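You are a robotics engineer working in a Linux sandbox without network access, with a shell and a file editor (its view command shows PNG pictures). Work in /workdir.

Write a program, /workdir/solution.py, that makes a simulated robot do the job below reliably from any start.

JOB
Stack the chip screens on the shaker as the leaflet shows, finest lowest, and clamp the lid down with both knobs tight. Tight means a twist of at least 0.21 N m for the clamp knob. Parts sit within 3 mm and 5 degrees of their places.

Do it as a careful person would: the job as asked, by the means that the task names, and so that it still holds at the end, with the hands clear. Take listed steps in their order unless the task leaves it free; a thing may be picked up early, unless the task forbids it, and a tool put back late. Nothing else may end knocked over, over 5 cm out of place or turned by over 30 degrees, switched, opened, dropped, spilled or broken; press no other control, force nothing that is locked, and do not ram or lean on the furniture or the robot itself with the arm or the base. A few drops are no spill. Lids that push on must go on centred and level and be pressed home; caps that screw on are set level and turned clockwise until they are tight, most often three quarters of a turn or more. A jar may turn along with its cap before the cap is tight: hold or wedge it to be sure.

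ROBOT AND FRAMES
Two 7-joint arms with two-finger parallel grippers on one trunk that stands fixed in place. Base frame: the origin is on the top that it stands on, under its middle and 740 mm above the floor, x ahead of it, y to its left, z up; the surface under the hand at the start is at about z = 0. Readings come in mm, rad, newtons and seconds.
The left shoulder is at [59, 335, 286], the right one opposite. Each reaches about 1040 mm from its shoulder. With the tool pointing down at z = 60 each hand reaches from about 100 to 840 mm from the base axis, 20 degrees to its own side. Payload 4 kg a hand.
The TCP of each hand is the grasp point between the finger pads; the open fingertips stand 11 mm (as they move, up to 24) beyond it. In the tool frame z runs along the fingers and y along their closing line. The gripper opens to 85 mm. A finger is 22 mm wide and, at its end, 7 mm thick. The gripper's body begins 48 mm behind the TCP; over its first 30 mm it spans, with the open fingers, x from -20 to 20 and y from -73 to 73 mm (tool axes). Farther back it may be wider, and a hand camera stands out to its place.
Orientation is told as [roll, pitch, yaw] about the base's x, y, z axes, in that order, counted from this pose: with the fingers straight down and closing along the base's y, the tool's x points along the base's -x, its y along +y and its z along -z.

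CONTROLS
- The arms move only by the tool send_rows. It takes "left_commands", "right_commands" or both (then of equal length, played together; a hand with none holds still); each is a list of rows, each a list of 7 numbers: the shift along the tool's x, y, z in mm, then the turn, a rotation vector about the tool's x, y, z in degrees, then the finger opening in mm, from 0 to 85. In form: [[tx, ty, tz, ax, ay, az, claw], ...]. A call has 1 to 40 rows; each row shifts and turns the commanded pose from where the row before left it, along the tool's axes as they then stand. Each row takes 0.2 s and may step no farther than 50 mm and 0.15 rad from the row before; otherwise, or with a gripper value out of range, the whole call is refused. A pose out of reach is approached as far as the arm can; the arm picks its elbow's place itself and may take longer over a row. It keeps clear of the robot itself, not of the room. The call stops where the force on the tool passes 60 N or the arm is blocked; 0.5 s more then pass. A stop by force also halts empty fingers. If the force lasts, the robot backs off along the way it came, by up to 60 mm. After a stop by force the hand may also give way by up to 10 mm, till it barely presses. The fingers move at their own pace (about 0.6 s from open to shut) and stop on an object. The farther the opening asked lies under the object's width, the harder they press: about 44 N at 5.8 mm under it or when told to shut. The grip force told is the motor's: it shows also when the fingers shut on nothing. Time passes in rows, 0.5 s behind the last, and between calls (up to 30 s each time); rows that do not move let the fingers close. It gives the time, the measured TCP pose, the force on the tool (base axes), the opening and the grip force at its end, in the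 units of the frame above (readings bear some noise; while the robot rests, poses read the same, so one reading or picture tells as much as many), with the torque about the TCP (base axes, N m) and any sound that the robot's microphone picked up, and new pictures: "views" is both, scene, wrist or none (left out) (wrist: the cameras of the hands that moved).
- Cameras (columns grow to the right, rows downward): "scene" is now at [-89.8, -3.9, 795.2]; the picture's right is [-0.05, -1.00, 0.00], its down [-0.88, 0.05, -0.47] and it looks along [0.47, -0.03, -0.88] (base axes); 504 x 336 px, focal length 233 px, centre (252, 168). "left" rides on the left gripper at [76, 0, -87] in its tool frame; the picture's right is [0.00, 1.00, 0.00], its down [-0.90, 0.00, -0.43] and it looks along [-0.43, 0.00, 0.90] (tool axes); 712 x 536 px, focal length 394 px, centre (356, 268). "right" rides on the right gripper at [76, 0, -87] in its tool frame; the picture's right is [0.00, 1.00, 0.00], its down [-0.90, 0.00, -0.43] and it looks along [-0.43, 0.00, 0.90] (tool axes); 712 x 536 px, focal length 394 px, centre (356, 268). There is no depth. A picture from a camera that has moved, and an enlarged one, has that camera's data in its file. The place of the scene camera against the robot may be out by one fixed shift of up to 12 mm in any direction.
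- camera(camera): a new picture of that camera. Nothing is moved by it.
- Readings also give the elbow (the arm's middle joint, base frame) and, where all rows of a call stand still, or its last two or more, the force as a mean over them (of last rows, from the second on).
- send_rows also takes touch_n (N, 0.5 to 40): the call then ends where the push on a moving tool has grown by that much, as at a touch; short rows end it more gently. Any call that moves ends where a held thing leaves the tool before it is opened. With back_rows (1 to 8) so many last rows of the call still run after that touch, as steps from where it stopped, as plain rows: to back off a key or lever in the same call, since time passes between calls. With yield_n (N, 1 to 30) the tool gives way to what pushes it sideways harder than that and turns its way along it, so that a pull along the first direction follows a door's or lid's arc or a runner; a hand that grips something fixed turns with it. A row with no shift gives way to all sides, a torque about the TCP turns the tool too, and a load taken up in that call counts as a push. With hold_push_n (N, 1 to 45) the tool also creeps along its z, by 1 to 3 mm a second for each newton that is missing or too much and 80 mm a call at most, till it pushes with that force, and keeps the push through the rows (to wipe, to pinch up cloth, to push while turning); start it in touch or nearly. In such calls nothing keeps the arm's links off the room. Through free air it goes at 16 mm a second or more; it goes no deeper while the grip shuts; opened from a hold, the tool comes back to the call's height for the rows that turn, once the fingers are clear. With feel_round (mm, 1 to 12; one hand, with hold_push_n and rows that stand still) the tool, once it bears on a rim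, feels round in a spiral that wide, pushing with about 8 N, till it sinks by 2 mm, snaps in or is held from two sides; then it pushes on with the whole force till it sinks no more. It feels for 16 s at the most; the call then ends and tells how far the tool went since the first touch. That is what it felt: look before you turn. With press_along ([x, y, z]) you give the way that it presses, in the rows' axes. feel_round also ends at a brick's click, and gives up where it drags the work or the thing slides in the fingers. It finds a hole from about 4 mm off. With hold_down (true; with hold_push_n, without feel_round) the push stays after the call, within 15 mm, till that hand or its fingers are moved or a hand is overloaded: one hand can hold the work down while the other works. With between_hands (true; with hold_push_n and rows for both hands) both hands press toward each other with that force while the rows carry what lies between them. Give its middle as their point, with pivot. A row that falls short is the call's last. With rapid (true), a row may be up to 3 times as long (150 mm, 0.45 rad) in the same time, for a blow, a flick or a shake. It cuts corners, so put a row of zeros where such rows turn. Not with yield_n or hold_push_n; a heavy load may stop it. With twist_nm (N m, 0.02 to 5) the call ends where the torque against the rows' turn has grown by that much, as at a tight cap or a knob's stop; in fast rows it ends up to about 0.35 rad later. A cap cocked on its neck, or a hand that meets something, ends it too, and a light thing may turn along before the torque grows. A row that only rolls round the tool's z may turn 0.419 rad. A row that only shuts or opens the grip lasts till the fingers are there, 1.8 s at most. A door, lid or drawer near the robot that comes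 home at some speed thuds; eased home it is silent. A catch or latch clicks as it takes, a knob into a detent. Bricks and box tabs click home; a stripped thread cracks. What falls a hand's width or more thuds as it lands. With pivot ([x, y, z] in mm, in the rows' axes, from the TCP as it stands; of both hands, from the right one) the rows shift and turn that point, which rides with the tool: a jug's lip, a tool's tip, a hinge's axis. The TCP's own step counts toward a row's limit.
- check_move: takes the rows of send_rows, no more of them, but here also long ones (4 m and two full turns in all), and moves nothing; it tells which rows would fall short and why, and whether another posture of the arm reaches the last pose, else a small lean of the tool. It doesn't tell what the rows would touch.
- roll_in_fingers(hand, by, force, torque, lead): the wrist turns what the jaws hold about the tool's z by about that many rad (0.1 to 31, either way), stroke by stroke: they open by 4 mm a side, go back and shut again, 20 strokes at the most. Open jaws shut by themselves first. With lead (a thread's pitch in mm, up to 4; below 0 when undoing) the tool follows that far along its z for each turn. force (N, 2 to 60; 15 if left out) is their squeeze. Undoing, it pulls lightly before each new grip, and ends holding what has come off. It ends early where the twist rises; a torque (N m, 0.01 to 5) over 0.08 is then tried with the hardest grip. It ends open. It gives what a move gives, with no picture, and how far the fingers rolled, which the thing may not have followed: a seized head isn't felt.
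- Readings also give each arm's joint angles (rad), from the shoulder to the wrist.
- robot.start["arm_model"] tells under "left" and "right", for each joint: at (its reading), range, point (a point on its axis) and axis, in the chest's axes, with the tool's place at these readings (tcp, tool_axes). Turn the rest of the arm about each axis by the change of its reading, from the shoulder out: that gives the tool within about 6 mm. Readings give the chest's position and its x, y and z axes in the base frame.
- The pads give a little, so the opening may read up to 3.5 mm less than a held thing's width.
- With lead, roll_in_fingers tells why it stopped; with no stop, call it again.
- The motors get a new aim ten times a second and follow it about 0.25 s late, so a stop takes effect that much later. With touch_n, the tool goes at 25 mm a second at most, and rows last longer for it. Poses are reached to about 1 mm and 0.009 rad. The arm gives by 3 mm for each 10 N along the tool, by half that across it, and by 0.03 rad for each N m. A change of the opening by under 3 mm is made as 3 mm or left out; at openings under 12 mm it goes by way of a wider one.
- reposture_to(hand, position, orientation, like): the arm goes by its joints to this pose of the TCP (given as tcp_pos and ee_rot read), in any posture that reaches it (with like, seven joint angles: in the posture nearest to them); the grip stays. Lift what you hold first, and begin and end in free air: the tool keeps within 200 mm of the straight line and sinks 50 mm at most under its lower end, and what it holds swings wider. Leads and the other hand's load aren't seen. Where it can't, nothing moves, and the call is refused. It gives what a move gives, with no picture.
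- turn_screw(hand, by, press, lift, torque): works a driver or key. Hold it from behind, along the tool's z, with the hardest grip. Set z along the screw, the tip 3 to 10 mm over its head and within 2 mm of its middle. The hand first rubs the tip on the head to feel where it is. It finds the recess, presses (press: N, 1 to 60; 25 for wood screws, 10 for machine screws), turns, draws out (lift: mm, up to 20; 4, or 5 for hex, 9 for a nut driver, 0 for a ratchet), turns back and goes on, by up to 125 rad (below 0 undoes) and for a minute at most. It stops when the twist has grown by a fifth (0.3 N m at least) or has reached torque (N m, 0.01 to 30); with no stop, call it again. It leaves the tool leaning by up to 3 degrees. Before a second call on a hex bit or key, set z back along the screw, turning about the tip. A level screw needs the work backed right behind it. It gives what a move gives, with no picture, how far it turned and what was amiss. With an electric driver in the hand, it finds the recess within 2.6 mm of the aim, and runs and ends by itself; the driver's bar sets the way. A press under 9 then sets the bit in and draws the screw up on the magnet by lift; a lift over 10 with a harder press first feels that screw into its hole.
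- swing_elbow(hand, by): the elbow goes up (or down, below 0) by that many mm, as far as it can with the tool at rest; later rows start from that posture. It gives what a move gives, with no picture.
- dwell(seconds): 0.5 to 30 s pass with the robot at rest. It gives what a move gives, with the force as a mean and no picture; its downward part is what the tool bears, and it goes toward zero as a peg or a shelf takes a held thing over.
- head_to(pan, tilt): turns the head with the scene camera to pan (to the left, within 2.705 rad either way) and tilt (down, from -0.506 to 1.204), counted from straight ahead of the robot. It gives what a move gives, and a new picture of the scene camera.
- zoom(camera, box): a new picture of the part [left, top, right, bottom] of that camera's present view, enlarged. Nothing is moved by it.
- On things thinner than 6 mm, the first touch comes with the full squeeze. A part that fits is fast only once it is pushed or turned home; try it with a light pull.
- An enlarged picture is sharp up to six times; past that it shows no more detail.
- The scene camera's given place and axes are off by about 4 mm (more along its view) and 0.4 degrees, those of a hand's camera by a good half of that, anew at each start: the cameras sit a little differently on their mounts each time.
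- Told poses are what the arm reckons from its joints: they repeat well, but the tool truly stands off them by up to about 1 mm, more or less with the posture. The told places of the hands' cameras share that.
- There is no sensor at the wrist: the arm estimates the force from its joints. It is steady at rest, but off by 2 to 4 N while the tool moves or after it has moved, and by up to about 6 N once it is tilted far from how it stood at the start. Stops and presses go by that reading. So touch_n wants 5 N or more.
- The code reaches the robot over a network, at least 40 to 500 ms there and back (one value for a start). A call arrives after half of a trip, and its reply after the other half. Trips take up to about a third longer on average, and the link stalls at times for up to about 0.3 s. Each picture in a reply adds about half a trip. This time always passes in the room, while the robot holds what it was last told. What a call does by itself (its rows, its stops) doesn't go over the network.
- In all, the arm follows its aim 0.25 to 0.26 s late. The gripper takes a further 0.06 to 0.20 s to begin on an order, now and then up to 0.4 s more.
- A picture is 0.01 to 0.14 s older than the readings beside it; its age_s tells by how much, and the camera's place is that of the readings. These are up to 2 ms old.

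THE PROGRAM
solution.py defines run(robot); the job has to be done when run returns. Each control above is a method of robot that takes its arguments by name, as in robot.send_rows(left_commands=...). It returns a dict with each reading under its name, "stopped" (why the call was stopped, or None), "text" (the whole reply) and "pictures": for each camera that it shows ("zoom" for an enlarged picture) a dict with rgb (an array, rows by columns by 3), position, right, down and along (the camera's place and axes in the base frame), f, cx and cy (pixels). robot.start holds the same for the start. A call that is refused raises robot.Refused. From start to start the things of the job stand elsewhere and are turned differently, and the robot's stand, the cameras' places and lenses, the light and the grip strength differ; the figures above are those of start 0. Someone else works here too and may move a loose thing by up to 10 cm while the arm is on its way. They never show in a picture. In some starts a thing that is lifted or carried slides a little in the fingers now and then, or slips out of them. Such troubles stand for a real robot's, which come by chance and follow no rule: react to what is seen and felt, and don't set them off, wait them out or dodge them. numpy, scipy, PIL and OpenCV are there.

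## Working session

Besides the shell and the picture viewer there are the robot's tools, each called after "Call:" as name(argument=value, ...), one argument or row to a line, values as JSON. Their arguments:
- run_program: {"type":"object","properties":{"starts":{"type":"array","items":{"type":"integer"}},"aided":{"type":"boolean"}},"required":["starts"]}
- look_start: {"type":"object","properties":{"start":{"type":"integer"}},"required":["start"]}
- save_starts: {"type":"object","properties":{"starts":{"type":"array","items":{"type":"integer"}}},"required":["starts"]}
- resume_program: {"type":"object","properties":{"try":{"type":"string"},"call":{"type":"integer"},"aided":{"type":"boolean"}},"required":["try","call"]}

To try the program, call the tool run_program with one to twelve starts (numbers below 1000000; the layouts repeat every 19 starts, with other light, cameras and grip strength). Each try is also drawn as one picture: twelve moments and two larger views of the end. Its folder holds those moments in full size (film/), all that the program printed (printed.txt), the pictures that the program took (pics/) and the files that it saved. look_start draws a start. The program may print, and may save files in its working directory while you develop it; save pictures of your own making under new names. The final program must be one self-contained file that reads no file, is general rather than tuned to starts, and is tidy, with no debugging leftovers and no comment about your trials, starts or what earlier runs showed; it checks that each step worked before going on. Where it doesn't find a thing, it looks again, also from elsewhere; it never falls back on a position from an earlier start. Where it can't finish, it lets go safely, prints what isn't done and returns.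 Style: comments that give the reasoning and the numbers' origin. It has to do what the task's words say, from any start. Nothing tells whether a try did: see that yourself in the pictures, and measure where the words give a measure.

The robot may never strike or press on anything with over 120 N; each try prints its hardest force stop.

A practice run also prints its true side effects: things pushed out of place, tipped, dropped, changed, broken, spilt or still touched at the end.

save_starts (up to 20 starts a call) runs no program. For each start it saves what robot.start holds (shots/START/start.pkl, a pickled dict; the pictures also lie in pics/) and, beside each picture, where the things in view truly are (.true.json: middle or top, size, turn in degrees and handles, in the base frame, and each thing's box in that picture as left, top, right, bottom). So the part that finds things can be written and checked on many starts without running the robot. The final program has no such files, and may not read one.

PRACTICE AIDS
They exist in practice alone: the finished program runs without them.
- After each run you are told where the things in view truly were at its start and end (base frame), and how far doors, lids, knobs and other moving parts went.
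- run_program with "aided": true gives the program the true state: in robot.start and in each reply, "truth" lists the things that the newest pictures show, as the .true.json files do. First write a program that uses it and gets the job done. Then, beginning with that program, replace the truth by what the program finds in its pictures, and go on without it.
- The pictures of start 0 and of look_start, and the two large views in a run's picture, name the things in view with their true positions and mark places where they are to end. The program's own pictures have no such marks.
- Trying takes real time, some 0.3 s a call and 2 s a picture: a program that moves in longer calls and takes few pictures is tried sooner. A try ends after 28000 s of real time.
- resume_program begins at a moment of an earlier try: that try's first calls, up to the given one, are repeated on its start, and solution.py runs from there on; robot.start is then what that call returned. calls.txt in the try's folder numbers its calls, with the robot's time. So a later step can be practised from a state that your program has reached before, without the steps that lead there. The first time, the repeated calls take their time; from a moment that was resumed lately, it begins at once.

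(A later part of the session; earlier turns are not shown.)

```bash
cd /workdir && ls src && cat src/2_*.py
```

```text
1_geometry.py
2_vision.py
3_arms.py
4_world.py
5_planner.py
6_job.py


# ---------------------------------------------------------------- pictures

CELL = 2.0                                    # of the maps seen from above
MAP_ORIGIN, MAP_SHAPE = (-100.0, -950.0), (450, 900)   # rows run along x, columns along y
MAP_TO_BASE = np.array([[0, CELL, MAP_ORIGIN[0]], [CELL, 0, MAP_ORIGIN[1]], [0, 0, 1]])


def table_tint(chroma, lightness, guess):
    """The table's chroma and lightness in a picture: the mode near a guess, or the commonest."""
    lit = lightness > math.log(60)
    chroma, lightness = chroma[lit], lightness[lit]
    if guess is None:
        counts, cools, greens = np.histogram2d(*chroma.T, bins=(40, 20),
                                               range=((-0.75, 0.05), (-0.2, 0.2)))
        counts = cv2.GaussianBlur(counts, (0, 0), 1)
        # The leaflet and the wall may fill as much of the picture, but both are cooler.
        peaks = np.argwhere((counts == cv2.dilate(counts, np.ones((5, 5))))
                            & (counts > 0.4 * counts.max()))
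        guess = np.array([cools[peaks[0, 0]], greens[peaks[0, 1]]]) + 0.01
    tint = guess
    for width in (0.07, 0.06, 0.05, 0.04, 0.04):
        near = np.linalg.norm(chroma - tint, axis=1) < width
        if near.sum() < 100:
            return guess, float(np.percentile(lightness, 75)) if len(lightness) else 5.0
        tint = np.median(chroma[near], 0)
    return tint, float(np.percentile(lightness[near], 60))


@dataclass
class Lens:
    """How a hand's camera differs from what the robot tells of it."""
    mount: np.ndarray = field(default_factory=pose)   # in the told camera's frame
    zoom: float = 1.0                                 # true over told focal length
    doubt: float = 3.0                                # how far its place may be out, mm
    tint: np.ndarray = None                           # of the table in its last picture


class Picture:
    """A hand camera's picture, with its colours told apart relative to the table's.

    Ratios of the channels, as differences of logarithms, stay the same in shadow, and
    taking the table's away removes the camera's colour cast and exposure.
    """

    def __init__(self, data, lens):
        self.told = told_pose(data["position"], [data["right"], data["down"], data["along"]])
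        self.told_focal = data["f"]
        self.use(lens)
        self.centre = np.array([data["cx"], data["cy"]]) - 0.5   # pixel middles are whole
        self.rgb = cv2.GaussianBlur(np.asarray(data["rgb"], np.float32), (0, 0), 0.8)
        red, green, blue = cv2.split(np.log(self.rgb + 4))
        chroma = np.dstack([blue - red, green - (red + blue) / 2])
        lightness = (red + green + blue) / 3
        self.tint, level = table_tint(chroma[::4, ::4], lightness[::4, ::4], lens.tint)
        self.cool, self.green = cv2.split((chroma - self.tint).astype(np.float32))
        self.light = lightness - np.float32(level)
        self.clear = np.ones(self.light.shape, np.float32)   # 0 where the robot is in the way
        self.classes = {}

    def use(self, lens):
        self.frame, self.focal, self.doubt = self.told @ lens.mount, self.told_focal * lens.zoom, lens.doubt

    def colour(self, name):
        """How well each pixel fits a colour, 0 to 1."""
        if name not in self.classes:
            self.classes[name] = self._classify(name).astype(np.float32)
        return self.classes[name]

    def _classify(self, name):
        cool, green, light = self.cool, self.green, self.light
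        if name == "table":
            return ramp(np.hypot(cool, green), 0.085, 0.055) * ramp(light, -1.2, -0.9)
        if name == "bare":
            return 1 - self.colour("teal")
        # Grey things are 0.2 cooler and 0.04 less green than the beige table.
        hues = {"red": (208, 24, 0.6), "orange": (176, 18, 0.6), "yellow": (157, 17, 0.6),
                "green": (66, 32, 0.3), "blue": (-14, 24, 0.5), "teal": (14, 26, 0.24)}
        if name in hues:
            hue, spread, strength = hues[name]
            off = np.abs(wrapped(np.degrees(np.arctan2(green + 0.04, cool - 0.2)) - hue, 360))
            return (ramp(off, spread + 4, spread - 4)
                    * ramp(np.hypot(cool - 0.2, green + 0.04), 0.75 * strength, 1.1 * strength))
        neutral = (ramp(cool, 0.04, 0.09) * ramp(cool, 0.48, 0.38)
                   * ramp(np.abs(green + 0.04), 0.16, 0.10))
        if name == "black":   # the chroma of very dark pixels is mostly noise
            very_dark = ramp(light, -1.1, -1.4) * ramp(np.hypot(cool - 0.2, green), 0.6, 0.4)
            return np.maximum(neutral * ramp(light, -0.3, -0.5), very_dark)
        darkest = {"grey": -1.1, "metal": -0.9, "paper": -0.15}[name]
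        return neutral * ramp(light, darkest - 0.3, darkest + 0.1)

    def project(self, points):
        """Pixels and depths of base-frame points."""
        local = (points - self.frame[:3, 3]) @ self.frame[:3, :3]
        depth = np.maximum(local[..., 2], 5.0)
        return self.centre + self.focal * local[..., :2] / depth[..., None], depth

    def at(self, image, pixels):
        """Values at a two-dimensional array of pixels; 0 outside the picture."""
        pixels = np.clip(pixels, -9, 9000).astype(np.float32)
        return cv2.remap(image, pixels[..., 0], pixels[..., 1], cv2.INTER_LINEAR)

    def on(self, image, points):
        return self.at(image, self.project(points)[0][None])[0]

    def hide(self, spheres):
        """Mark what these spheres (rows of x, y, z, radius) cover as not to be seen."""
        for *centre, radius in spheres:
            sight = np.array(centre) - self.frame[:3, 3]
            distance = np.linalg.norm(sight)
            if sight @ self.frame[:3, 2] < 0.3 * distance or distance < radius + 5:
                continue
            across = np.linalg.svd(sight[None])[2][1:]
            rim = centre + circle(radius / math.sqrt(1 - (radius / distance) ** 2), 0, 14)[:, :2] @ across
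            cv2.fillConvexPoly(self.clear, self.project(rim)[0].clip(-4e3, 4e3).astype(np.int32), 0)

    def from_above(self, image, z):
        """The picture as a map of the level plane at height z."""
        axes, origin = self.frame[:3, :3], self.frame[:3, 3]
        lens = np.array([[self.focal, 0, self.centre[0]], [0, self.focal, self.centre[1]], [0, 0, 1]])
        plane = axes.T @ np.array([[1, 0, -origin[0]], [0, 1, -origin[1]], [0, 0, z - origin[2]]])
        # Rays flatter than 20 degrees show the table too coarsely, or not at all.
        rows, columns = np.ogrid[:MAP_SHAPE[0], :MAP_SHAPE[1]]
        x, y = MAP_ORIGIN[0] + CELL * rows - origin[0], MAP_ORIGIN[1] + CELL * columns - origin[1]
        steep = x ** 2 + y ** 2 < (2.7 * (origin[2] - z)) ** 2
        ahead = x * plane[2, 0] + y * plane[2, 1] + axes[2, 2] * (z - origin[2]) > 0
        return (steep & ahead) * cv2.warpPerspective(
            image, lens @ plane @ MAP_TO_BASE, MAP_SHAPE[::-1],
            flags=cv2.INTER_LINEAR | cv2.WARP_INVERSE_MAP)


# ---------------------------------------------------------------- fitting outlines

def silhouette(picture, points):
    """Points spread along the outline of a convex body, their pixels and outward normals."""
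    pixels = picture.project(points)[0]
    order = cv2.convexHull(pixels.astype(np.float32), returnPoints=False)[:, 0]
    after = np.roll(order, -1)
    sides = pixels[after] - pixels[order]
    lengths = np.linalg.norm(sides, axis=1) + 1e-9
    ends = np.cumsum(lengths)
    count = int(np.clip(ends[-1] / 3, 16, 240))
    along = (np.arange(count) + 0.5) * ends[-1] / count
    side = np.searchsorted(ends, along)
    share = 1 - (ends[side] - along) / lengths[side]
    spots = points[order[side]] + share[:, None] * (points[after[side]] - points[order[side]])
    seen = picture.project(spots)[0]
    normals = sides[side, ::-1] * (1, -1) / lengths[side, None]
    normals *= np.sign(np.sum(normals * (seen - seen.mean(0))))
    return spots, seen, normals


def find_edges(picture, colour, pixels, normals, reach):
    """Look along each normal for the step out of the colour (with None, for any step).

    The colour tells which step is meant, the plain contrast tells just where it lies.
    Gives the offsets in pixels, where one was found, and where the view was clear.
    """
    steps = np.arange(-reach - 2.5, reach + 2.6, 0.5)
    lines = pixels[:, None] + steps[None, :, None] * normals[:, None]
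    rgb = picture.at(picture.rgb, lines)
    clear = picture.at(picture.clear, lines) > 0.99
    contrast = np.linalg.norm(rgb[:, 6:-4] - rgb[:, 4:-6], axis=2)
    leaves = 1.0 * clear[:, :-10] * clear[:, 10:]
    if colour:
        member = picture.at(picture.colour(colour), lines)
        leaves *= np.clip(member[:, :-10] - member[:, 10:], 0, 1)
    steps = steps[5:-5]
    score = np.sqrt(contrast) * leaves * (1 - 0.3 * np.abs(steps) / reach)
    row, best = np.arange(len(pixels))[:, None], score.argmax(1)[:, None]
    found = (leaves[row, best] > 0.3) & (contrast[row, best] > (4 if colour else 9))
    close = np.clip(best + np.arange(-3, 4), 1, len(steps) - 2)
    peak = close[row, contrast[row, close].argmax(1)[:, None]]
    before, here, after = (contrast[row, peak + k] for k in (-1, 0, 1))
    between = np.clip((before - after) / np.minimum(before - 2 * here + after, -1e-6) / 2, -1, 1)
    middle = clear.shape[1] // 2
    return (steps[peak] + between / 2)[:, 0], found[:, 0], clear[:, middle - 5] & clear[:, middle + 5]


class Edges:
    """What a picture shows along the outlines of a part at a given pose."""

    def __init__(self, picture, kind, where, reach):
        """reach: how far to look to either side, in mm (2.5 pixels at the least)."""
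        lines = [silhouette(picture, carried(where, points)) for points in (kind.outline, *kind.holes)]
        self.spots, self.pixels, self.normals = map(np.concatenate, zip(*lines))
        self.picture, self.depth = picture, picture.project(self.spots)[1]
        self.scale = picture.focal / np.median(self.depth)   # pixels to the mm
        self.window = max(2.5, round(reach * self.scale))
        colours = [kind.colour] + [None] * len(kind.holes)
        seen = [find_edges(picture, colour, *line[1:], self.window) for colour, line in zip(colours, lines)]
        self.offsets, self.found, self.clear = map(np.concatenate, zip(*seen))
        self.outer = np.arange(len(self.spots)) < len(lines[0][0])
        # Edges at a part's top are crisp; those at its foot are blurred by its shadow.
        self.blur = 1 + 1.5 * ramp(carried(inverse(where), self.spots)[:, 2] / kind.height, 0.8, 0.3)

    def equations(self, about):
        """A row for each edge found: how it moves along its normal with a small shift and turn
        of the part about a frame (6 numbers), its offset, its blur and the window's width."""
        outward = np.sum(self.normals * (self.pixels - self.picture.centre), 1)
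        pull = np.column_stack([self.normals * self.picture.focal, -outward]) / self.depth[:, None]
        pull = pull @ self.picture.frame[:3, :3].T @ about[:3, :3]
        turning = np.cross(carried(inverse(about), self.spots), pull)
        return np.column_stack([pull, turning, self.offsets, self.blur, np.full(len(pull), self.window)])[self.found]


@dataclass
class Fit:
    pose: np.ndarray
    support: float      # the share of the outline in clear view that has an edge right on it
    in_view: float      # the share of the outline that is in clear view
    on_table: float     # the share of that with bare table just outside
    error: float        # of the edges, mm
    scale: float        # pixels to the mm

    @property
    def merit(self):
        return self.support - self.error / 3


def fit_outline(pictures, kind, start, freedom, about=None, reach=10.0):
    """Move a pose until the part's silhouette lies on the pictures' edges.

    freedom: how far the pose may be off along and about the axes of the frame `about`
    (the part's own if None).  reach: how far off the outline may lie at first, mm.
    Of several pictures the second best judges the result: one may be hidden, or agree by chance.
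    """
    about = start if about is None else about
    freedom, change, now = np.array(freedom, float), np.zeros(6), start
    for share in (1, 0.8, 0.6, 0.4, 0.25, 0.15, 0, 0):
        rows = np.vstack([Edges(picture, kind, now, share * reach).equations(about @ pose(change[:3]))
                          for picture in pictures])
        if len(rows) < 8:
            break
        slopes, (offsets, blur, window), step = rows[:, :6] * freedom, rows[:, 6:].T, np.zeros(6)
        for tolerance in np.outer((1, 0.5, 0.25, 0.2), window):
            # Neighbouring edges err alike, so some 10 of them count as one of 0.3 pixels.
            weighted = slopes.T / (blur * (1 + ((offsets - slopes @ step) / tolerance) ** 2)) ** 2
            step = np.linalg.solve(weighted @ slopes + np.eye(6),
                                   weighted @ offsets - change / np.maximum(freedom, 1e-9))
        change = change + step * freedom
        now = about @ pose(change[:3], axes=rotation(change[3:])) @ inverse(about) @ start
    fits = [judge(picture, kind, now) for picture in pictures]
    return sorted(fits, key=lambda fit: fit.support * min(fit.in_view, 0.6))[-2:][0]


def best_fit(pictures, kind, start, freedom, about=None, reach=10.0):
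    """As fit_outline, but a knob's six corners are tried in three positions."""
    return max((fit_outline(pictures, kind, start @ pose(yaw=turn), freedom, about, reach)
                for turn in ((-0.35, 0, 0.35) if kind is KNOB else (0,))), key=lambda fit: fit.merit)


def judge(picture, kind, where):
    edges = Edges(picture, kind, where, 3.0)
    misfit = np.abs(edges.offsets) / edges.blur
    close = edges.found & edges.clear & (misfit < max(1.2, 0.7 * edges.scale))
    beside = edges.pixels + edges.normals * (4 + edges.scale)
    outside = picture.at(picture.colour("table"), beside[None])[0][edges.clear & edges.outer]
    error = math.sqrt(np.mean(misfit[close] ** 2)) / edges.scale if close.any() else 9.0
    return Fit(where, close.sum() / max(edges.clear.sum(), 1), edges.clear.mean(),
               outside.sum() / max(len(outside), 1), error, edges.scale)


def fit_lying(picture, kind, start, reach=8.0):
    """Fit a thing that lies flat: its place and, if its outline shows that, its yaw."""
    # It may also seem to lie a little nearer or farther, by the camera's own error.
    freedom = (30, 30, picture.doubt, 0, 0, 0 if kind.round else 0.4)
    fit = best_fit([picture], kind, pose(start[:3, 3], heading(start)), freedom, reach=reach)
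    # Slide it along the line of sight back to its floor.
    sight = carried(fit.pose, (0, 0, kind.height)) - picture.frame[:3, 3]
    fit.pose = shifted(fit.pose, sight * (start[2, 3] - fit.pose[2, 3]) / min(sight[2], -50))
    return fit


# ---------------------------------------------------------------- finding things

def stencils(kind, yaw):
    """Weights, seen from above, for where a thing's colour should be and where it should not."""
    half = int((kind.radius + 40) / CELL)
    rows, columns = np.mgrid[-half:half + 1, -half:half + 1] * CELL
    x = rows * math.cos(yaw) + columns * math.sin(yaw)
    y = np.abs(columns * math.cos(yaw) - rows * math.sin(yaw))
    if kind is LEAFLET:
        inside = (x > 3) & (x < 30) & (y < SHEET_HALF - 4)
        outside = ((x > -18) & (x < -3) & (y < SHEET_HALF)
                   | (x > 0) & (x < 30) & (y > SHEET_HALF + 10) & (y < SHEET_HALF + 40))
    elif kind in (BAR, SHAKER):
        beyond = np.maximum(np.abs(x) - kind.outline[:, 0].max(), y - kind.outline[:, 1].max())
        inside, outside = (beyond < -3) & (beyond > -20), (beyond > 6) & (beyond < 16)
    else:
        beyond = np.hypot(x, y) - kind.radius
        depth = 5 if kind.labelled else 7 if kind is WASHER else kind.radius
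        inside, outside = (beyond < -0.5) & (beyond > -depth), (beyond > 3) & (beyond < 9)
    return [(part / part.sum()).astype(np.float32) for part in (inside, outside)]


def rough_poses(picture, kind, floor, least):
    """Level poses at this height where a thing's stencil scores at least so much, of 1."""
    signed = (picture.colour(kind.colour) - 0.5) * picture.clear
    top = picture.from_above(signed, floor + (0 if kind is LEAFLET else kind.outline[:, 2].max()))
    # Just outside a thing, either the plane of its top or that of its foot shows the ground.
    around = np.minimum(top, picture.from_above(signed, floor))
    occupied = np.argwhere(top > 0.2)
    if len(occupied) < 10:
        return
    low = np.maximum(occupied.min(0) - 30, 0)
    window = tuple(slice(a, b) for a, b in zip(low, occupied.max(0) + 30))
    yaws = {BAR: range(-90, 90, 10), SHAKER: range(-45, 46, 9), LEAFLET: range(-12, 13, 3)}
    yaws = np.radians(yaws.get(kind, [0]))
    scores = np.array([sum(sign * cv2.filter2D(image[window], -1, weights, borderType=cv2.BORDER_CONSTANT)
                           for sign, image, weights in zip((1, -1), (top, around), stencils(kind, yaw)))
                       for yaw in yaws])
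    best = scores.max(0)
    for _ in range(kind.count + 3):
        row, column = np.unravel_index(best.argmax(), best.shape)
        if best[row, column] < least:
            return
        cv2.circle(best, (int(column), int(row)), int(min(kind.radius, 60) / CELL), -1, -1)
        place = MAP_ORIGIN + CELL * (low + (row, column))
        yield pose((*place, floor), yaws[scores[:, row, column].argmax()])


def detect(picture, kind):
    """All things of a kind that lie flat on the table, best first."""
    fits = []
    for guess in rough_poses(picture, kind, 0, 0.38):
        fit = fit_lying(picture, kind, guess)
        if believable(picture, kind, fit) and all(apart(fit.pose, other.pose) > 15 for other in fits):
            fits.append(fit)
    return sorted(fits, key=lambda fit: -fit.support * fit.in_view)


def attitudes(kind):
    """Turns of a fallen part: none, or leaning on something; a small one may also tip over."""
    tilts = {0.25: 4, **({QUARTER: 12} if kind.count > 1 else {}), **({math.pi: 1} if kind is KNOB else {})}
    return [np.eye(3)] + [rotation(axis) for angle, count in tilts.items() for axis in circle(angle, 0, count)]


def fit_fallen(pictures, kind, guesses, possible):
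    """The pose of a part that may lie on anything and any way up, or None."""
    def agreement(guess):
        inside = carried(guess, kind.outline * (0.95, 0.95, 1))
        return sum(picture.on(picture.colour(kind.colour), inside).mean() for picture in pictures)

    chosen, fits, middle = [], [], pose((0, 0, kind.height / 2))
    for guess in sorted(filter(possible, guesses), key=agreement, reverse=True):
        if len(chosen) < 4 and all(mismatch(guess, other)[0] > 15 for other in chosen):
            chosen.append(guess)
    for guess, axes in itertools.product(chosen, attitudes(kind)):
        start = guess @ middle @ pose(axes=axes) @ inverse(middle)
        freedom = (20, 20, 20, 0.25, 0.25, 0 if kind.round else 0.25)
        fit = best_fit(pictures, kind, start, freedom, start @ middle, 12)
        if fit.support > 0.6 and fit.in_view > 0.45 and possible(fit.pose):
            fits.append(fit)
    # Other things being equal, it is more likely to stand upright.
    return max(fits, key=lambda fit: fit.merit - 0.05 * min(tilt(fit.pose), 1)).pose if fits else None


def believable(picture, kind, fit):
    if kind is LEAFLET:
        return fit.support > 0.4 and fit.in_view > 0.25 and fit.on_table > 0.25
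    # A bit of a larger thing's edge can pass for a small one, but not with table all round.
    support, in_view, on_table = (0.7, 0.8, 0.55) if kind.count > 1 else (0.6, 0.55, 0.35)
    if fit.support < support or fit.in_view < in_view or fit.on_table < on_table:
        return False
    if kind in (PAN, LID):
        # Both are colourless and of a size, but the lid is far darker.
        inside = carried(fit.pose, np.vstack([circle(25, 15), circle(40, 15)]))
        light = picture.on(picture.light, inside)[picture.on(picture.clear, inside) > 0.99]
        return len(light) > 10 and (np.median(light) < -0.85) == (kind is LID)
    return True


def mesh_turn(picture, where):
    """By how much a screen's wires are turned against its pose (+-45 degrees), or None."""
    grid = np.mgrid[-46:46:0.4, -46:46:0.4].transpose(1, 2, 0)
    spots = np.dstack([grid, np.full(grid.shape[:2], 7.0)])
    eye = carried(inverse(where), picture.frame[:3, 3])
    at_rim = spots + (eye - spots) * (36 - 7) / (eye[2] - 7)
    pixels = picture.project(carried(where, spots))[0]
    usable = ((np.linalg.norm(grid, axis=2) < 45) & (np.linalg.norm(at_rim[..., :2], axis=2) < 54)
              & (picture.at(picture.clear, pixels) > 0.99))
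    usable = cv2.erode(usable.astype(np.uint8), np.ones((7, 7))) > 0
    if usable.mean() < 0.1:
        return None
    image = picture.at(picture.light, pixels)
    image = (image - cv2.GaussianBlur(image, (0, 0), 8)) * cv2.GaussianBlur(usable * 1.0, (0, 0), 2) * usable
    # The wires make a cross in the spectrum; fourfold angles bring its four arms together.
    power = np.abs(np.fft.fft2(image, (512, 512))) ** 2
    along, across = np.meshgrid(*[np.fft.fftfreq(512, 0.4)] * 2, indexing="ij")
    band = (np.hypot(along, across) > 1 / 22) & (np.hypot(along, across) < 1 / 3)
    weight = power[band] ** 2
    mean = np.sum(weight * np.exp(4j * np.arctan2(across, along)[band])) / weight.sum()
    return np.angle(mean) / 4 if abs(mean) > 0.6 else None


def shows_label(side, camera, focal):
    """Whether a label on a pose's -x would show from there: not edge on, and 6 pixels high."""
    sight = carried(inverse(side), camera) - (-60, 0, 22)
    return 15 * focal * -sight[0] / (sight @ sight) >= 6 and -sight[0] > 0.25 * np.linalg.norm(sight)


def label_signs(picture, kind, where):
    """For each quarter turn from the pose's -x: the label is there (1), is not (-1), unseen (0)."""
    angle, z = (a.ravel() for a in np.meshgrid(np.linspace(-0.24, 0.24, 15), np.linspace(18, 26, 5)))
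    patch = np.stack([-60 * np.cos(angle), 60 * np.sin(angle), z], 1)
    signs = []
    for quarter in range(4):
        side = where @ pose(yaw=quarter * QUARTER)
        spots = carried(side, patch)
        if (not shows_label(side, picture.frame[:3, 3], picture.focal)
                or picture.on(picture.clear, spots).mean() < 0.8):
            signs.append(0)
            continue
        # Whatever hides the wall also hides the band under the label's place.
        below = carried(side, patch * (1, 1, 0) + (0, 0, 10.5))
        plain, band = (picture.on(picture.colour(kind.colour), p).mean() for p in (spots, below))
        signs.append(-1 if plain > 0.85 else 1 if plain < 0.35 and band > 0.4 else 0)
    return np.array(signs)


# ---------------------------------------------------------------- calibration

def calibrate(pictures, shaker):
    """Fit a camera's lens and the shaker's pose to pictures of it from several sides.

    Gives the lens, the shaker's pose and the edges' median misfit in pixels.
    """
    # What each unknown may be off by: the mount's shift and turn, the focal length, and
    # the shaker's x, y and yaw.
    spread = np.array([3, 3, 3, 0.006, 0.006, 0.006, 0.012, 10, 10, 0.05])

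    def apply(unknowns):
        change = unknowns * spread
        lens = Lens(pose(change[:3], axes=rotation(change[3:6])), 1 + change[6], doubt=0.5)
        for picture in pictures:
            picture.use(lens)
        return lens, shaker @ pose((*change[7:9], 0), change[9])

    def misfits(unknowns, sightings):
        frame = apply(unknowns)[1]
        return np.concatenate([np.sum((picture.project(carried(frame, spots))[0] - edges) * normals, 1)
                               for picture, spots, edges, normals in sightings])

    # The large seat ring first; once it fits, the bolts and the rods' tips are near enough.
    ring, bolts = [(SEAT_RING, "black")], [(bolt, "bare") for bolt in BOLTS]
    unknowns = np.zeros(len(spread))
    for reach, marks, tips in [(10, ring, False), (6, ring, False), (3, ring + bolts, False),
                               (2, ring + bolts, True), (1, ring + bolts, True), (0.5, ring + bolts, True)]:
        frame, sightings = apply(unknowns)[1], []
        for picture in pictures:
            # Only from right above does a rod's tip show as a plain disc.
            above = [(tip, "bare") for tip in ROD_TIPS
                     if tips and apart(picture.frame, frame @ pose(tip.mean(0))) < 8]
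            for outline, colour in marks + above:
                spots, pixels, normals = silhouette(picture, carried(frame, outline))
                window = max(2.5, round(reach * picture.focal / picture.project(spots)[1].mean()))
                offsets, found, _ = find_edges(picture, colour, pixels, normals, window)
                if found.mean() > (0.3 if outline is SEAT_RING else 0.8):
                    sightings.append((picture, carried(inverse(frame), spots)[found],
                                      (pixels + normals * offsets[:, None])[found], normals[found]))
        if len(sightings) < len(pictures):
            raise Setback("the shaker's seat ring does not show")
        unknowns = least_squares(lambda guess: np.append(np.arcsinh(misfits(guess, sightings) * 2) / 2, guess),
                                 unknowns).x
    misfit = np.median(np.abs(misfits(unknowns, sightings)))
    return *apply(unknowns), misfit
```

```bash
cd /workdir && cat src/3_arms.py src/4_world.py
```

```text
# ---------------------------------------------------------------- the arms

class Chain:
    """An arm's joints, and the postures that its controller puts them in."""

    def __init__(self, start, side):
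        model = start["arm_model"][side]
        chest = told_pose(start["chest position"], start["chest axes"])
        self.at = np.array(model["at"])
        self.limits = np.array(model["range"]) + (0.05, -0.05)
        self.limits[3, 0] = 0.3   # a nearly straight elbow moves wildly
        self.points = carried(chest, model["point"])
        axes = np.array(model["axis"]) @ chest[:3, :3].T
        self.axes = axes / np.linalg.norm(axes, axis=1, keepdims=True)
        self.tool = chest @ told_pose(model["tcp"], model["tool_axes"])
        self.shoulder = self.points[1]
        self.upper, self.lower = np.linalg.norm(np.diff(self.points[[1, 3, 5]], axis=0), axis=1)

    def forward(self, joints):
        """The tool's pose, and a point and a direction of each joint's axis."""
        turn, shift = np.eye(3), np.zeros(3)
        points, axes = np.empty((7, 3)), np.empty((7, 3))
        for k, angle in enumerate(joints - self.at):
            points[k], axes[k] = turn @ self.points[k] + shift, turn @ self.axes[k]
            turn = turn @ rotation(self.axes[k] * angle)
            shift = points[k] - turn @ self.points[k]
        return pose(shift, axes=turn) @ self.tool, points, axes

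    def reach(self, joints, goal, moving=1.0, rounds=5):
        """The nearest joints that put the tool at the goal, or None."""
        for _ in range(rounds):
            tool, points, axes = self.forward(joints)
            # The controller weighs 300 mm like 1 rad and changes the joints least.
            miss = np.append((goal[:3, 3] - tool[:3, 3]) / 300, rotation_vector(goal @ inverse(tool)))
            if np.abs(miss).max() < 0.002:
                return joints
            slopes = np.vstack([np.cross(axes, tool[:3, 3] - points).T / 300, axes.T]) * moving
            step = slopes.T @ np.linalg.solve(slopes @ slopes.T + 1e-5 * np.eye(6), miss)
            joints = joints + step / max(1, np.abs(step).max() / 0.5)
        return None

    def allowed(self, joints):
        return joints is not None and np.all((joints > self.limits[:, 0]) & (joints < self.limits[:, 1]))

    def upright(self, goal, swivel=0.0):
        """The joints for a pose with the elbow up and the third joint at swivel, or None."""
        wrist = carried(goal, (0, 0, -WRIST)) - self.shoulder
        cosine = (wrist @ wrist - self.upper ** 2 - self.lower ** 2) / (2 * self.upper * self.lower)
        if not -0.85 < cosine < 0.97:
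            return None
        bend = math.acos(cosine)
        lift = (math.atan2(math.hypot(*wrist[:2]), wrist[2])
                - math.atan2(self.lower * math.sin(bend), self.upper + self.lower * cosine))
        swing = math.atan2(wrist[1], wrist[0]) * self.axes[0, 2]
        joints = np.array([swing, lift, 0, bend, 0, math.pi - lift - bend, 0])
        tool, _, axes = self.forward(joints)
        joints[6] = wrapped(heading(goal) - heading(tool)) * axes[6, 2]
        joints[2] = swivel
        joints = self.reach(joints, goal, moving=np.arange(7) != 2, rounds=12)
        return wrapped(joints) if joints is not None and self.allowed(wrapped(joints)) else None

    def elbow(self, joints):
        return self.forward(joints)[1][3]

    def link_spheres(self, joints):
        """The upper arm's far half and the forearm."""
        shoulder, elbow, wrist = self.forward(joints)[1][[1, 3, 5]]
        centres = np.vstack([np.linspace((shoulder + elbow) / 2, elbow, 4), np.linspace(elbow, wrist, 6)[1:]])
        return np.column_stack([centres, np.full(len(centres), 58.0)])


class Hand:
    """One arm with its gripper and its camera."""

    def __init__(self, robot, side):
        self.robot, self.side = robot, side
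        self.chain = Chain(robot.start, side)
        self.lens = Lens()
        self.opening = 85.0
        self.load = None   # the thing in the fingers
        self.grip = None   # its pose in the tool's frame
        self.taken = None  # that pose when it was taken
        self.rest = None   # where it waits while the other one works
        self.note(robot.start)

    def note(self, reply):
        turn = Rotation.from_euler("xyz", reply[self.side + "_ee_rot"]).as_matrix()
        self.now = pose(reply[self.side + "_tcp_pos"], axes=turn @ TOOL_DOWN)
        self.joints = np.array(reply[self.side + "_joint angles"])
        self.width = reply[self.side + "_gripper_width"]
        self.force = np.array(reply[self.side + "_force"])  # DEBUG

    def call(self, control, **arguments):
        try:
            reply = getattr(self.robot, control)(**arguments)
        except self.robot.Refused as refusal:
            raise Setback(f"{control} was refused: {refusal}") from None
        self.note(reply)
        return reply

    def spheres(self, joints=None):
        """The arm's bulk, as it stands or with these joints."""
        joints = self.joints if joints is None else joints
        tool = self.chain.forward(joints)[0]
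        return np.vstack([self.chain.link_spheres(joints), placed_spheres(tool, WRIST_SPHERES),
                          placed_spheres(tool, gripper_spheres(self.width))])

    def rows(self, poses):
        """Counted from the pose as read, so that errors of earlier moves do not add up."""
        rows = []
        for before, after in zip([self.now, *poses], poses):
            step = inverse(before) @ after
            rows.append([*step[:3, 3].tolist(), *np.degrees(rotation_vector(step)).tolist(), self.opening])
        return rows

    def send(self, rows, **options):
        return self.call("send_rows", **{self.side + "_commands": rows}, **options)

    def move(self, path, pace=40.0, **options):
        """Go through these poses, at so many mm a row.  Gives why it stopped, if it did."""
        while True:
            poses = in_steps([self.now, *path], pace)
            now, path = poses[:39], poses[39:]
            # A still row at the end lets the arm come to rest before it is read.
            stopped = self.send(self.rows(now + now[-1:]), **options)["stopped"]
            if stopped or not path:
                return stopped

    def go(self, *path, pace=40.0):
        """A move through free air."""
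        stopped = self.move(path, pace)
        if stopped:
            raise Setback(f"the {self.side} hand was stopped: {stopped}")
        distance, angle = mismatch(self.now, path[-1])
        if distance > 10 or angle > 0.08:
            raise Setback(f"the {self.side} hand fell {distance:.0f} mm short")

    def settle(self, goal):
        """Go to a pose and take out what the arm misses it by."""
        for _ in range(4):
            distance, angle = mismatch(self.now, goal)
            if distance < 0.3 and angle < 0.004:
                return
            self.go(goal, pace=15)

    def lower(self, goal, pace, touch):
        """Go down gently.  Gives how far above the goal a touch of so many newtons ended it."""
        stopped = self.move([goal], pace, touch_n=touch)
        if stopped and "force" not in stopped:
            raise Setback(f"the {self.side} hand was stopped: {stopped}")
        return self.now[2, 3] - goal[2, 3]

    def set_opening(self, opening):
        self.opening = float(opening)
        self.send(self.rows([self.now] * 3))

    def screw(self, angle):
        """Turn clockwise along a rod's thread.  Gives the twist against that, read at rest.

        The rod holds the hand in place, so the pose is left as it is rather than corrected.
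        """
        half = [0, 0, PITCH * angle / TURN / 2, 0, 0, math.degrees(angle) / 2, self.opening]
        reply = self.send([half] * 2 + [[0] * 6 + [self.opening]] * 2)
        if reply["stopped"]:
            raise Setback(f"the {self.side} hand was stopped: {reply['stopped']}")
        return reply[self.side + "_torque"][2]

    def spin(self, turns):
        """Run a knob along its thread with a light grip.  Gives the turns made, and why it stopped."""
        reply = self.call("roll_in_fingers", hand=self.side, by=turns * TURN, force=15, torque=0.3,
                          lead=math.copysign(PITCH, turns))
        self.opening = self.width
        return reply["fingers rolled"] / TURN, reply["stopped"]

    def can_follow(self, path):
        """The robot's own verdict, which knows its bulk better than the spheres do."""
        rows = self.rows(in_steps([self.now, *path], 400, 1.0)[:40])
        return f"{self.side} hand would fall short" not in self.robot.check_move(**{self.side + "_commands": rows})

    def reposture(self, goal, joints):
        orientation = Rotation.from_matrix(goal[:3, :3] @ TOOL_DOWN).as_euler("xyz")
        stopped = self.call("reposture_to", hand=self.side, position=goal[:3, 3].tolist(),
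                            orientation=orientation.tolist(), like=joints.tolist())["stopped"]
        if stopped:
            raise Setback(f"the {self.side} arm was stopped: {stopped}")


# ---------------------------------------------------------------- what stands where

@dataclass(eq=False)
class Thing:
    kind: Kind
    pose: np.ndarray = None      # None while it is not known
    last: np.ndarray = None      # where it was before it went missing
    scale: float = 0.0           # of the picture that gave its pose, pixels to the mm
    in_sight: bool = False       # it showed in the last picture
    state: str = "loose"         # loose, held or placed
    upset: bool = False          # it may lie on something else, or any way up
    squared: bool = False        # its pose's axes run along its wires
    votes: np.ndarray = field(default_factory=lambda: np.zeros(4))   # see label_signs
    bad_spots: list = field(default_factory=list)   # poses not to put it down in again

    @property
    def askew(self):
        """Known not to lie flat on the table."""
        return self.pose is not None and (self.pose[2, 3] > 1 or tilt(self.pose) > 0.01)

    def lose(self, upset=False):
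        self.upset |= upset or self.askew
        if self.pose is not None:
            self.last = self.pose
        self.pose, self.scale, self.state = None, 0.0, "loose"
        self.forget_label()

    def forget_label(self):
        self.squared, self.votes = False, np.zeros(4)

    @property
    def label_known(self):
        """Seen on the pose's -x, or seen not to be on any of the other three sides."""
        return self.squared and (self.votes[0] > 0 or np.all(self.votes[1:] < 0))

    def read_label(self, picture):
        turn = mesh_turn(picture, self.pose)
        if turn is not None:
            if self.squared and abs(turn) > 0.15:
                self.forget_label()
            self.pose, self.squared = self.pose @ pose(yaw=turn), True
        if self.squared:
            votes = self.votes + label_signs(picture, self.kind, self.pose)
            quarter = int(votes.argmax())
            self.pose, self.votes = self.pose @ pose(yaw=quarter * QUARTER), np.roll(votes, -quarter)


def gap_to(solids, frame, spheres):
    """The least distance from any of the spheres to any of a body's solids."""
    local = carried(inverse(frame), spheres[:, :3])
    turned = np.column_stack([np.hypot(local[:, 0], local[:, 1]), local[:, 2]])
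    least = math.inf
    for low, high in solids:
        points = local if len(low) == 3 else turned
        beyond = np.maximum(np.maximum(low - points, points - high), 0)
        least = min(least, np.min(np.sqrt(np.einsum("ij,ij->i", beyond, beyond)) - spheres[:, 3]))
    return least


class World:
    """All that has been seen: the shaker, the leaflet, the parts and the table's extent."""

    def __init__(self):
        self.shaker, self.leaflet = Thing(SHAKER), Thing(LEAFLET)
        self.things = [Thing(kind) for kind in KINDS for _ in range(kind.count)]
        self.leaflet_score = 0.0
        self.table = np.zeros(MAP_SHAPE, np.uint8)   # 1 where it has been seen, bare or under a part
        # The hands start out in free air over this stretch; beyond it there may be walls.
        self.far, self.right, self.left = 560.0, -520.0, 520.0

    def loose(self, kind):
        return [thing for thing in self.things if thing.kind is kind and thing.state == "loose"]

    def standing(self):
        return [thing for thing in (self.shaker, self.leaflet, *self.things)
                if thing.pose is not None and thing.state != "held"]

    def take_in(self, picture):
        self.table |= picture.from_above(picture.colour("table") * picture.clear, 0) > 0.5
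        if self.shaker.pose is None:
            self.shaker.pose = next((fit.pose for fit in detect(picture, SHAKER) if fit.in_view > 0.9), None)
        if self.shaker.pose is not None:
            self.follow_leaflet(picture)
            self.measure_table()
        for kind in KINDS:
            for thing in self.loose(kind):
                thing.in_sight = False
                if thing.pose is not None:
                    self.follow(thing, picture)
            missing = [thing for thing in self.loose(kind) if thing.pose is None]
            for fit in detect(picture, kind) if missing else ():
                if missing and self.vacant(kind, fit.pose):
                    thing = missing.pop()
                    thing.pose, thing.scale, thing.in_sight = fit.pose, fit.scale * fit.in_view ** 2, True
        for thing in self.things:
            if thing.state == "loose" and thing.in_sight:
                cells = (carried(thing.pose, thing.kind.outline * 1.2)[:, :2] - MAP_ORIGIN) / CELL
                cv2.fillConvexPoly(self.table, cv2.convexHull(cells[:, ::-1].astype(np.int32)), 1)
                if thing.kind.labelled:
                    thing.read_label(picture)

    def follow(self, thing, picture):
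        """Measure a thing anew where it should be, or find that it is gone from there."""
        outline = carried(thing.pose, thing.kind.outline)
        if picture.on(picture.clear, outline).mean() < 0.5:
            return
        if thing.askew:   # one picture can only confirm what several gave
            fit = fit_outline([picture], thing.kind, thing.pose, (3, 3, picture.doubt, 0.02, 0.02, 0.02), reach=5)
            thing.in_sight = fit.support > 0.45
            return
        fit = fit_lying(picture, thing.kind, thing.pose)
        if believable(picture, thing.kind, fit):
            # From afar, a camera that is not calibrated may be out by 12 mm.
            thing.in_sight, moved = True, apart(fit.pose, thing.pose) > 13
            if moved:
                thing.forget_label()
            if moved or fit.scale * fit.in_view ** 2 > 0.6 * thing.scale:
                thing.pose, thing.scale = fit.pose, fit.scale * fit.in_view ** 2
            return
        inset = 1 - 2 / np.abs(thing.kind.outline).max(0).clip(6)
        within = carried(thing.pose, thing.kind.outline * (*inset[:2], 1))
        if picture.on(picture.colour("table") * picture.clear, within).mean() > 0.45:
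            thing.lose()

    def locate(self, thing, pictures, place):
        """Find an upset part in pictures from several sides: on the table, a thing, or its place."""
        kind = thing.kind
        floors = (0, 20, DECK, place[2, 3] - 14, place[2, 3] + 4)
        guesses = [guess for picture in pictures for floor in floors
                   for guess in rough_poses(picture, kind, floor, 0.25)]
        where = fit_fallen(pictures, kind, [place, *guesses], lambda guess: self.possible(thing, guess))
        if where is None:
            return False
        if where[2, 3] < 5 and tilt(where) < 0.12 / (1 + kind.radius / 30):
            where = pose((*where[:2, 3], 0), heading(where))
        thing.forget_label()
        thing.pose, thing.scale = where, 0.0
        for picture in pictures if kind.labelled else ():
            thing.read_label(picture)
        return True

    def hints(self, thing, pictures):
        """Places, far enough apart, where a part's colour shows but no known thing stands."""
        hints = []
        for picture in pictures:
            for guess in rough_poses(picture, thing.kind, 0, 0.4):
                if self.possible(thing, guess) and self.seen_share(guess[:2, 3], 120) > 0.3:
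                    hints.append(guess)
        # Those that several pictures agree on come first.
        hints = sorted(hints, key=lambda hint: -sum(apart(hint, other) < 30 for other in hints))
        return [hint for k, hint in enumerate(hints) if all(apart(hint, other) > 100 for other in hints[:k])]

    def possible(self, thing, where):
        """A part may rest on others, but its upper half's core is not inside them, nor in the table."""
        core = thing.kind.outline * (0.7, 0.7, 0.5) + (0, 0, thing.kind.height / 2)
        spheres = placed_spheres(where, np.column_stack([core, np.full(len(core), 0.1)]))
        return carried(where, thing.kind.outline)[:, 2].min() > -5 and self.clearance(spheres, thing) > 0

    def neighbours(self, thing):
        """The loose parts within a finger's room of one, nearest first."""
        spheres = placed_spheres(thing.pose, np.pad(thing.kind.outline, ((0, 0), (0, 1))))
        gaps = {other: gap_to(other.kind.solids, other.pose, spheres) for other in self.things
                if other is not thing and other.state == "loose" and other.pose is not None}
        return sorted((other for other in gaps if gaps[other] < 60), key=gaps.get)

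    def follow_leaflet(self, picture):
        """Keep the best fit; only those that show a side edge tell where the sheet ends."""
        fits = [] if self.leaflet.pose is None else [fit_lying(picture, LEAFLET, self.leaflet.pose)]
        if self.leaflet_score < 0.35:
            fits += detect(picture, LEAFLET)
        for fit in fits:
            score = fit.support ** 2 * fit.in_view
            if score > self.leaflet_score and apart(fit.pose, self.shaker.pose) < 450:
                self.leaflet.pose, self.leaflet_score = fit.pose, score

    def measure_table(self):
        """There is no wall over table that has been seen, nor short of the easel's back."""
        rows = slice(*(int((x - MAP_ORIGIN[0]) / CELL) for x in (150, 500)))
        seen = MAP_ORIGIN[1] + CELL * np.flatnonzero(self.table[rows].mean(0) > 0.35)
        self.right, self.left = seen.min(initial=self.right), seen.max(initial=self.left)
        if self.leaflet.pose is not None:
            self.far = self.leaflet.pose[0, 3] + EASEL_DEPTH + 10

    def vacant(self, kind, where):
        """Whether a part could lie there, clear of everything else."""
        points = np.vstack([kind.outline, kind.outline * (0.5, 0.5, 1), [(0, 0, kind.height)]])
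        spheres = placed_spheres(where, np.column_stack([points, np.full(len(points), 3.5)]))
        return where[0, 3] > 0 and self.clearance(spheres) > -3

    def seen_share(self, point, radius=250):
        """How much round a point has been seen to be table."""
        cells = np.vstack([circle(r, 0)[:, :2] for r in np.linspace(0, radius, 12)]) + point[:2]
        rows, columns = ((cells - MAP_ORIGIN) / CELL).clip(0, np.array(MAP_SHAPE) - 1).astype(int).T
        return self.table[rows, columns].mean()

    def clearance(self, spheres, skip=None):
        """The least distance from the spheres to the things, the walls and the robot's stand."""
        x, y, z, radius = spheres.T
        least = np.min([self.far - x, self.left - y, y - self.right] - radius)
        bodies = [(thing.kind.solids, thing.pose, thing.kind.radius * 1.4)
                  for thing in self.standing() if thing is not skip]
        bodies += [(STAND_SOLIDS, pose(), 100)] + [(COLUMN_SOLIDS, pose((60, y, 0)), 50) for y in (-330, 330)]
        for solids, frame, reach in bodies:
            top = frame[2, 3] + max(high[-1] for _, high in solids)
            near = (np.hypot(x - frame[0, 3], y - frame[1, 3]) < reach + radius + 40) & (z < top + radius + 40)
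            if near.any():
                least = min(least, gap_to(solids, frame, spheres[near]))
        return least
```

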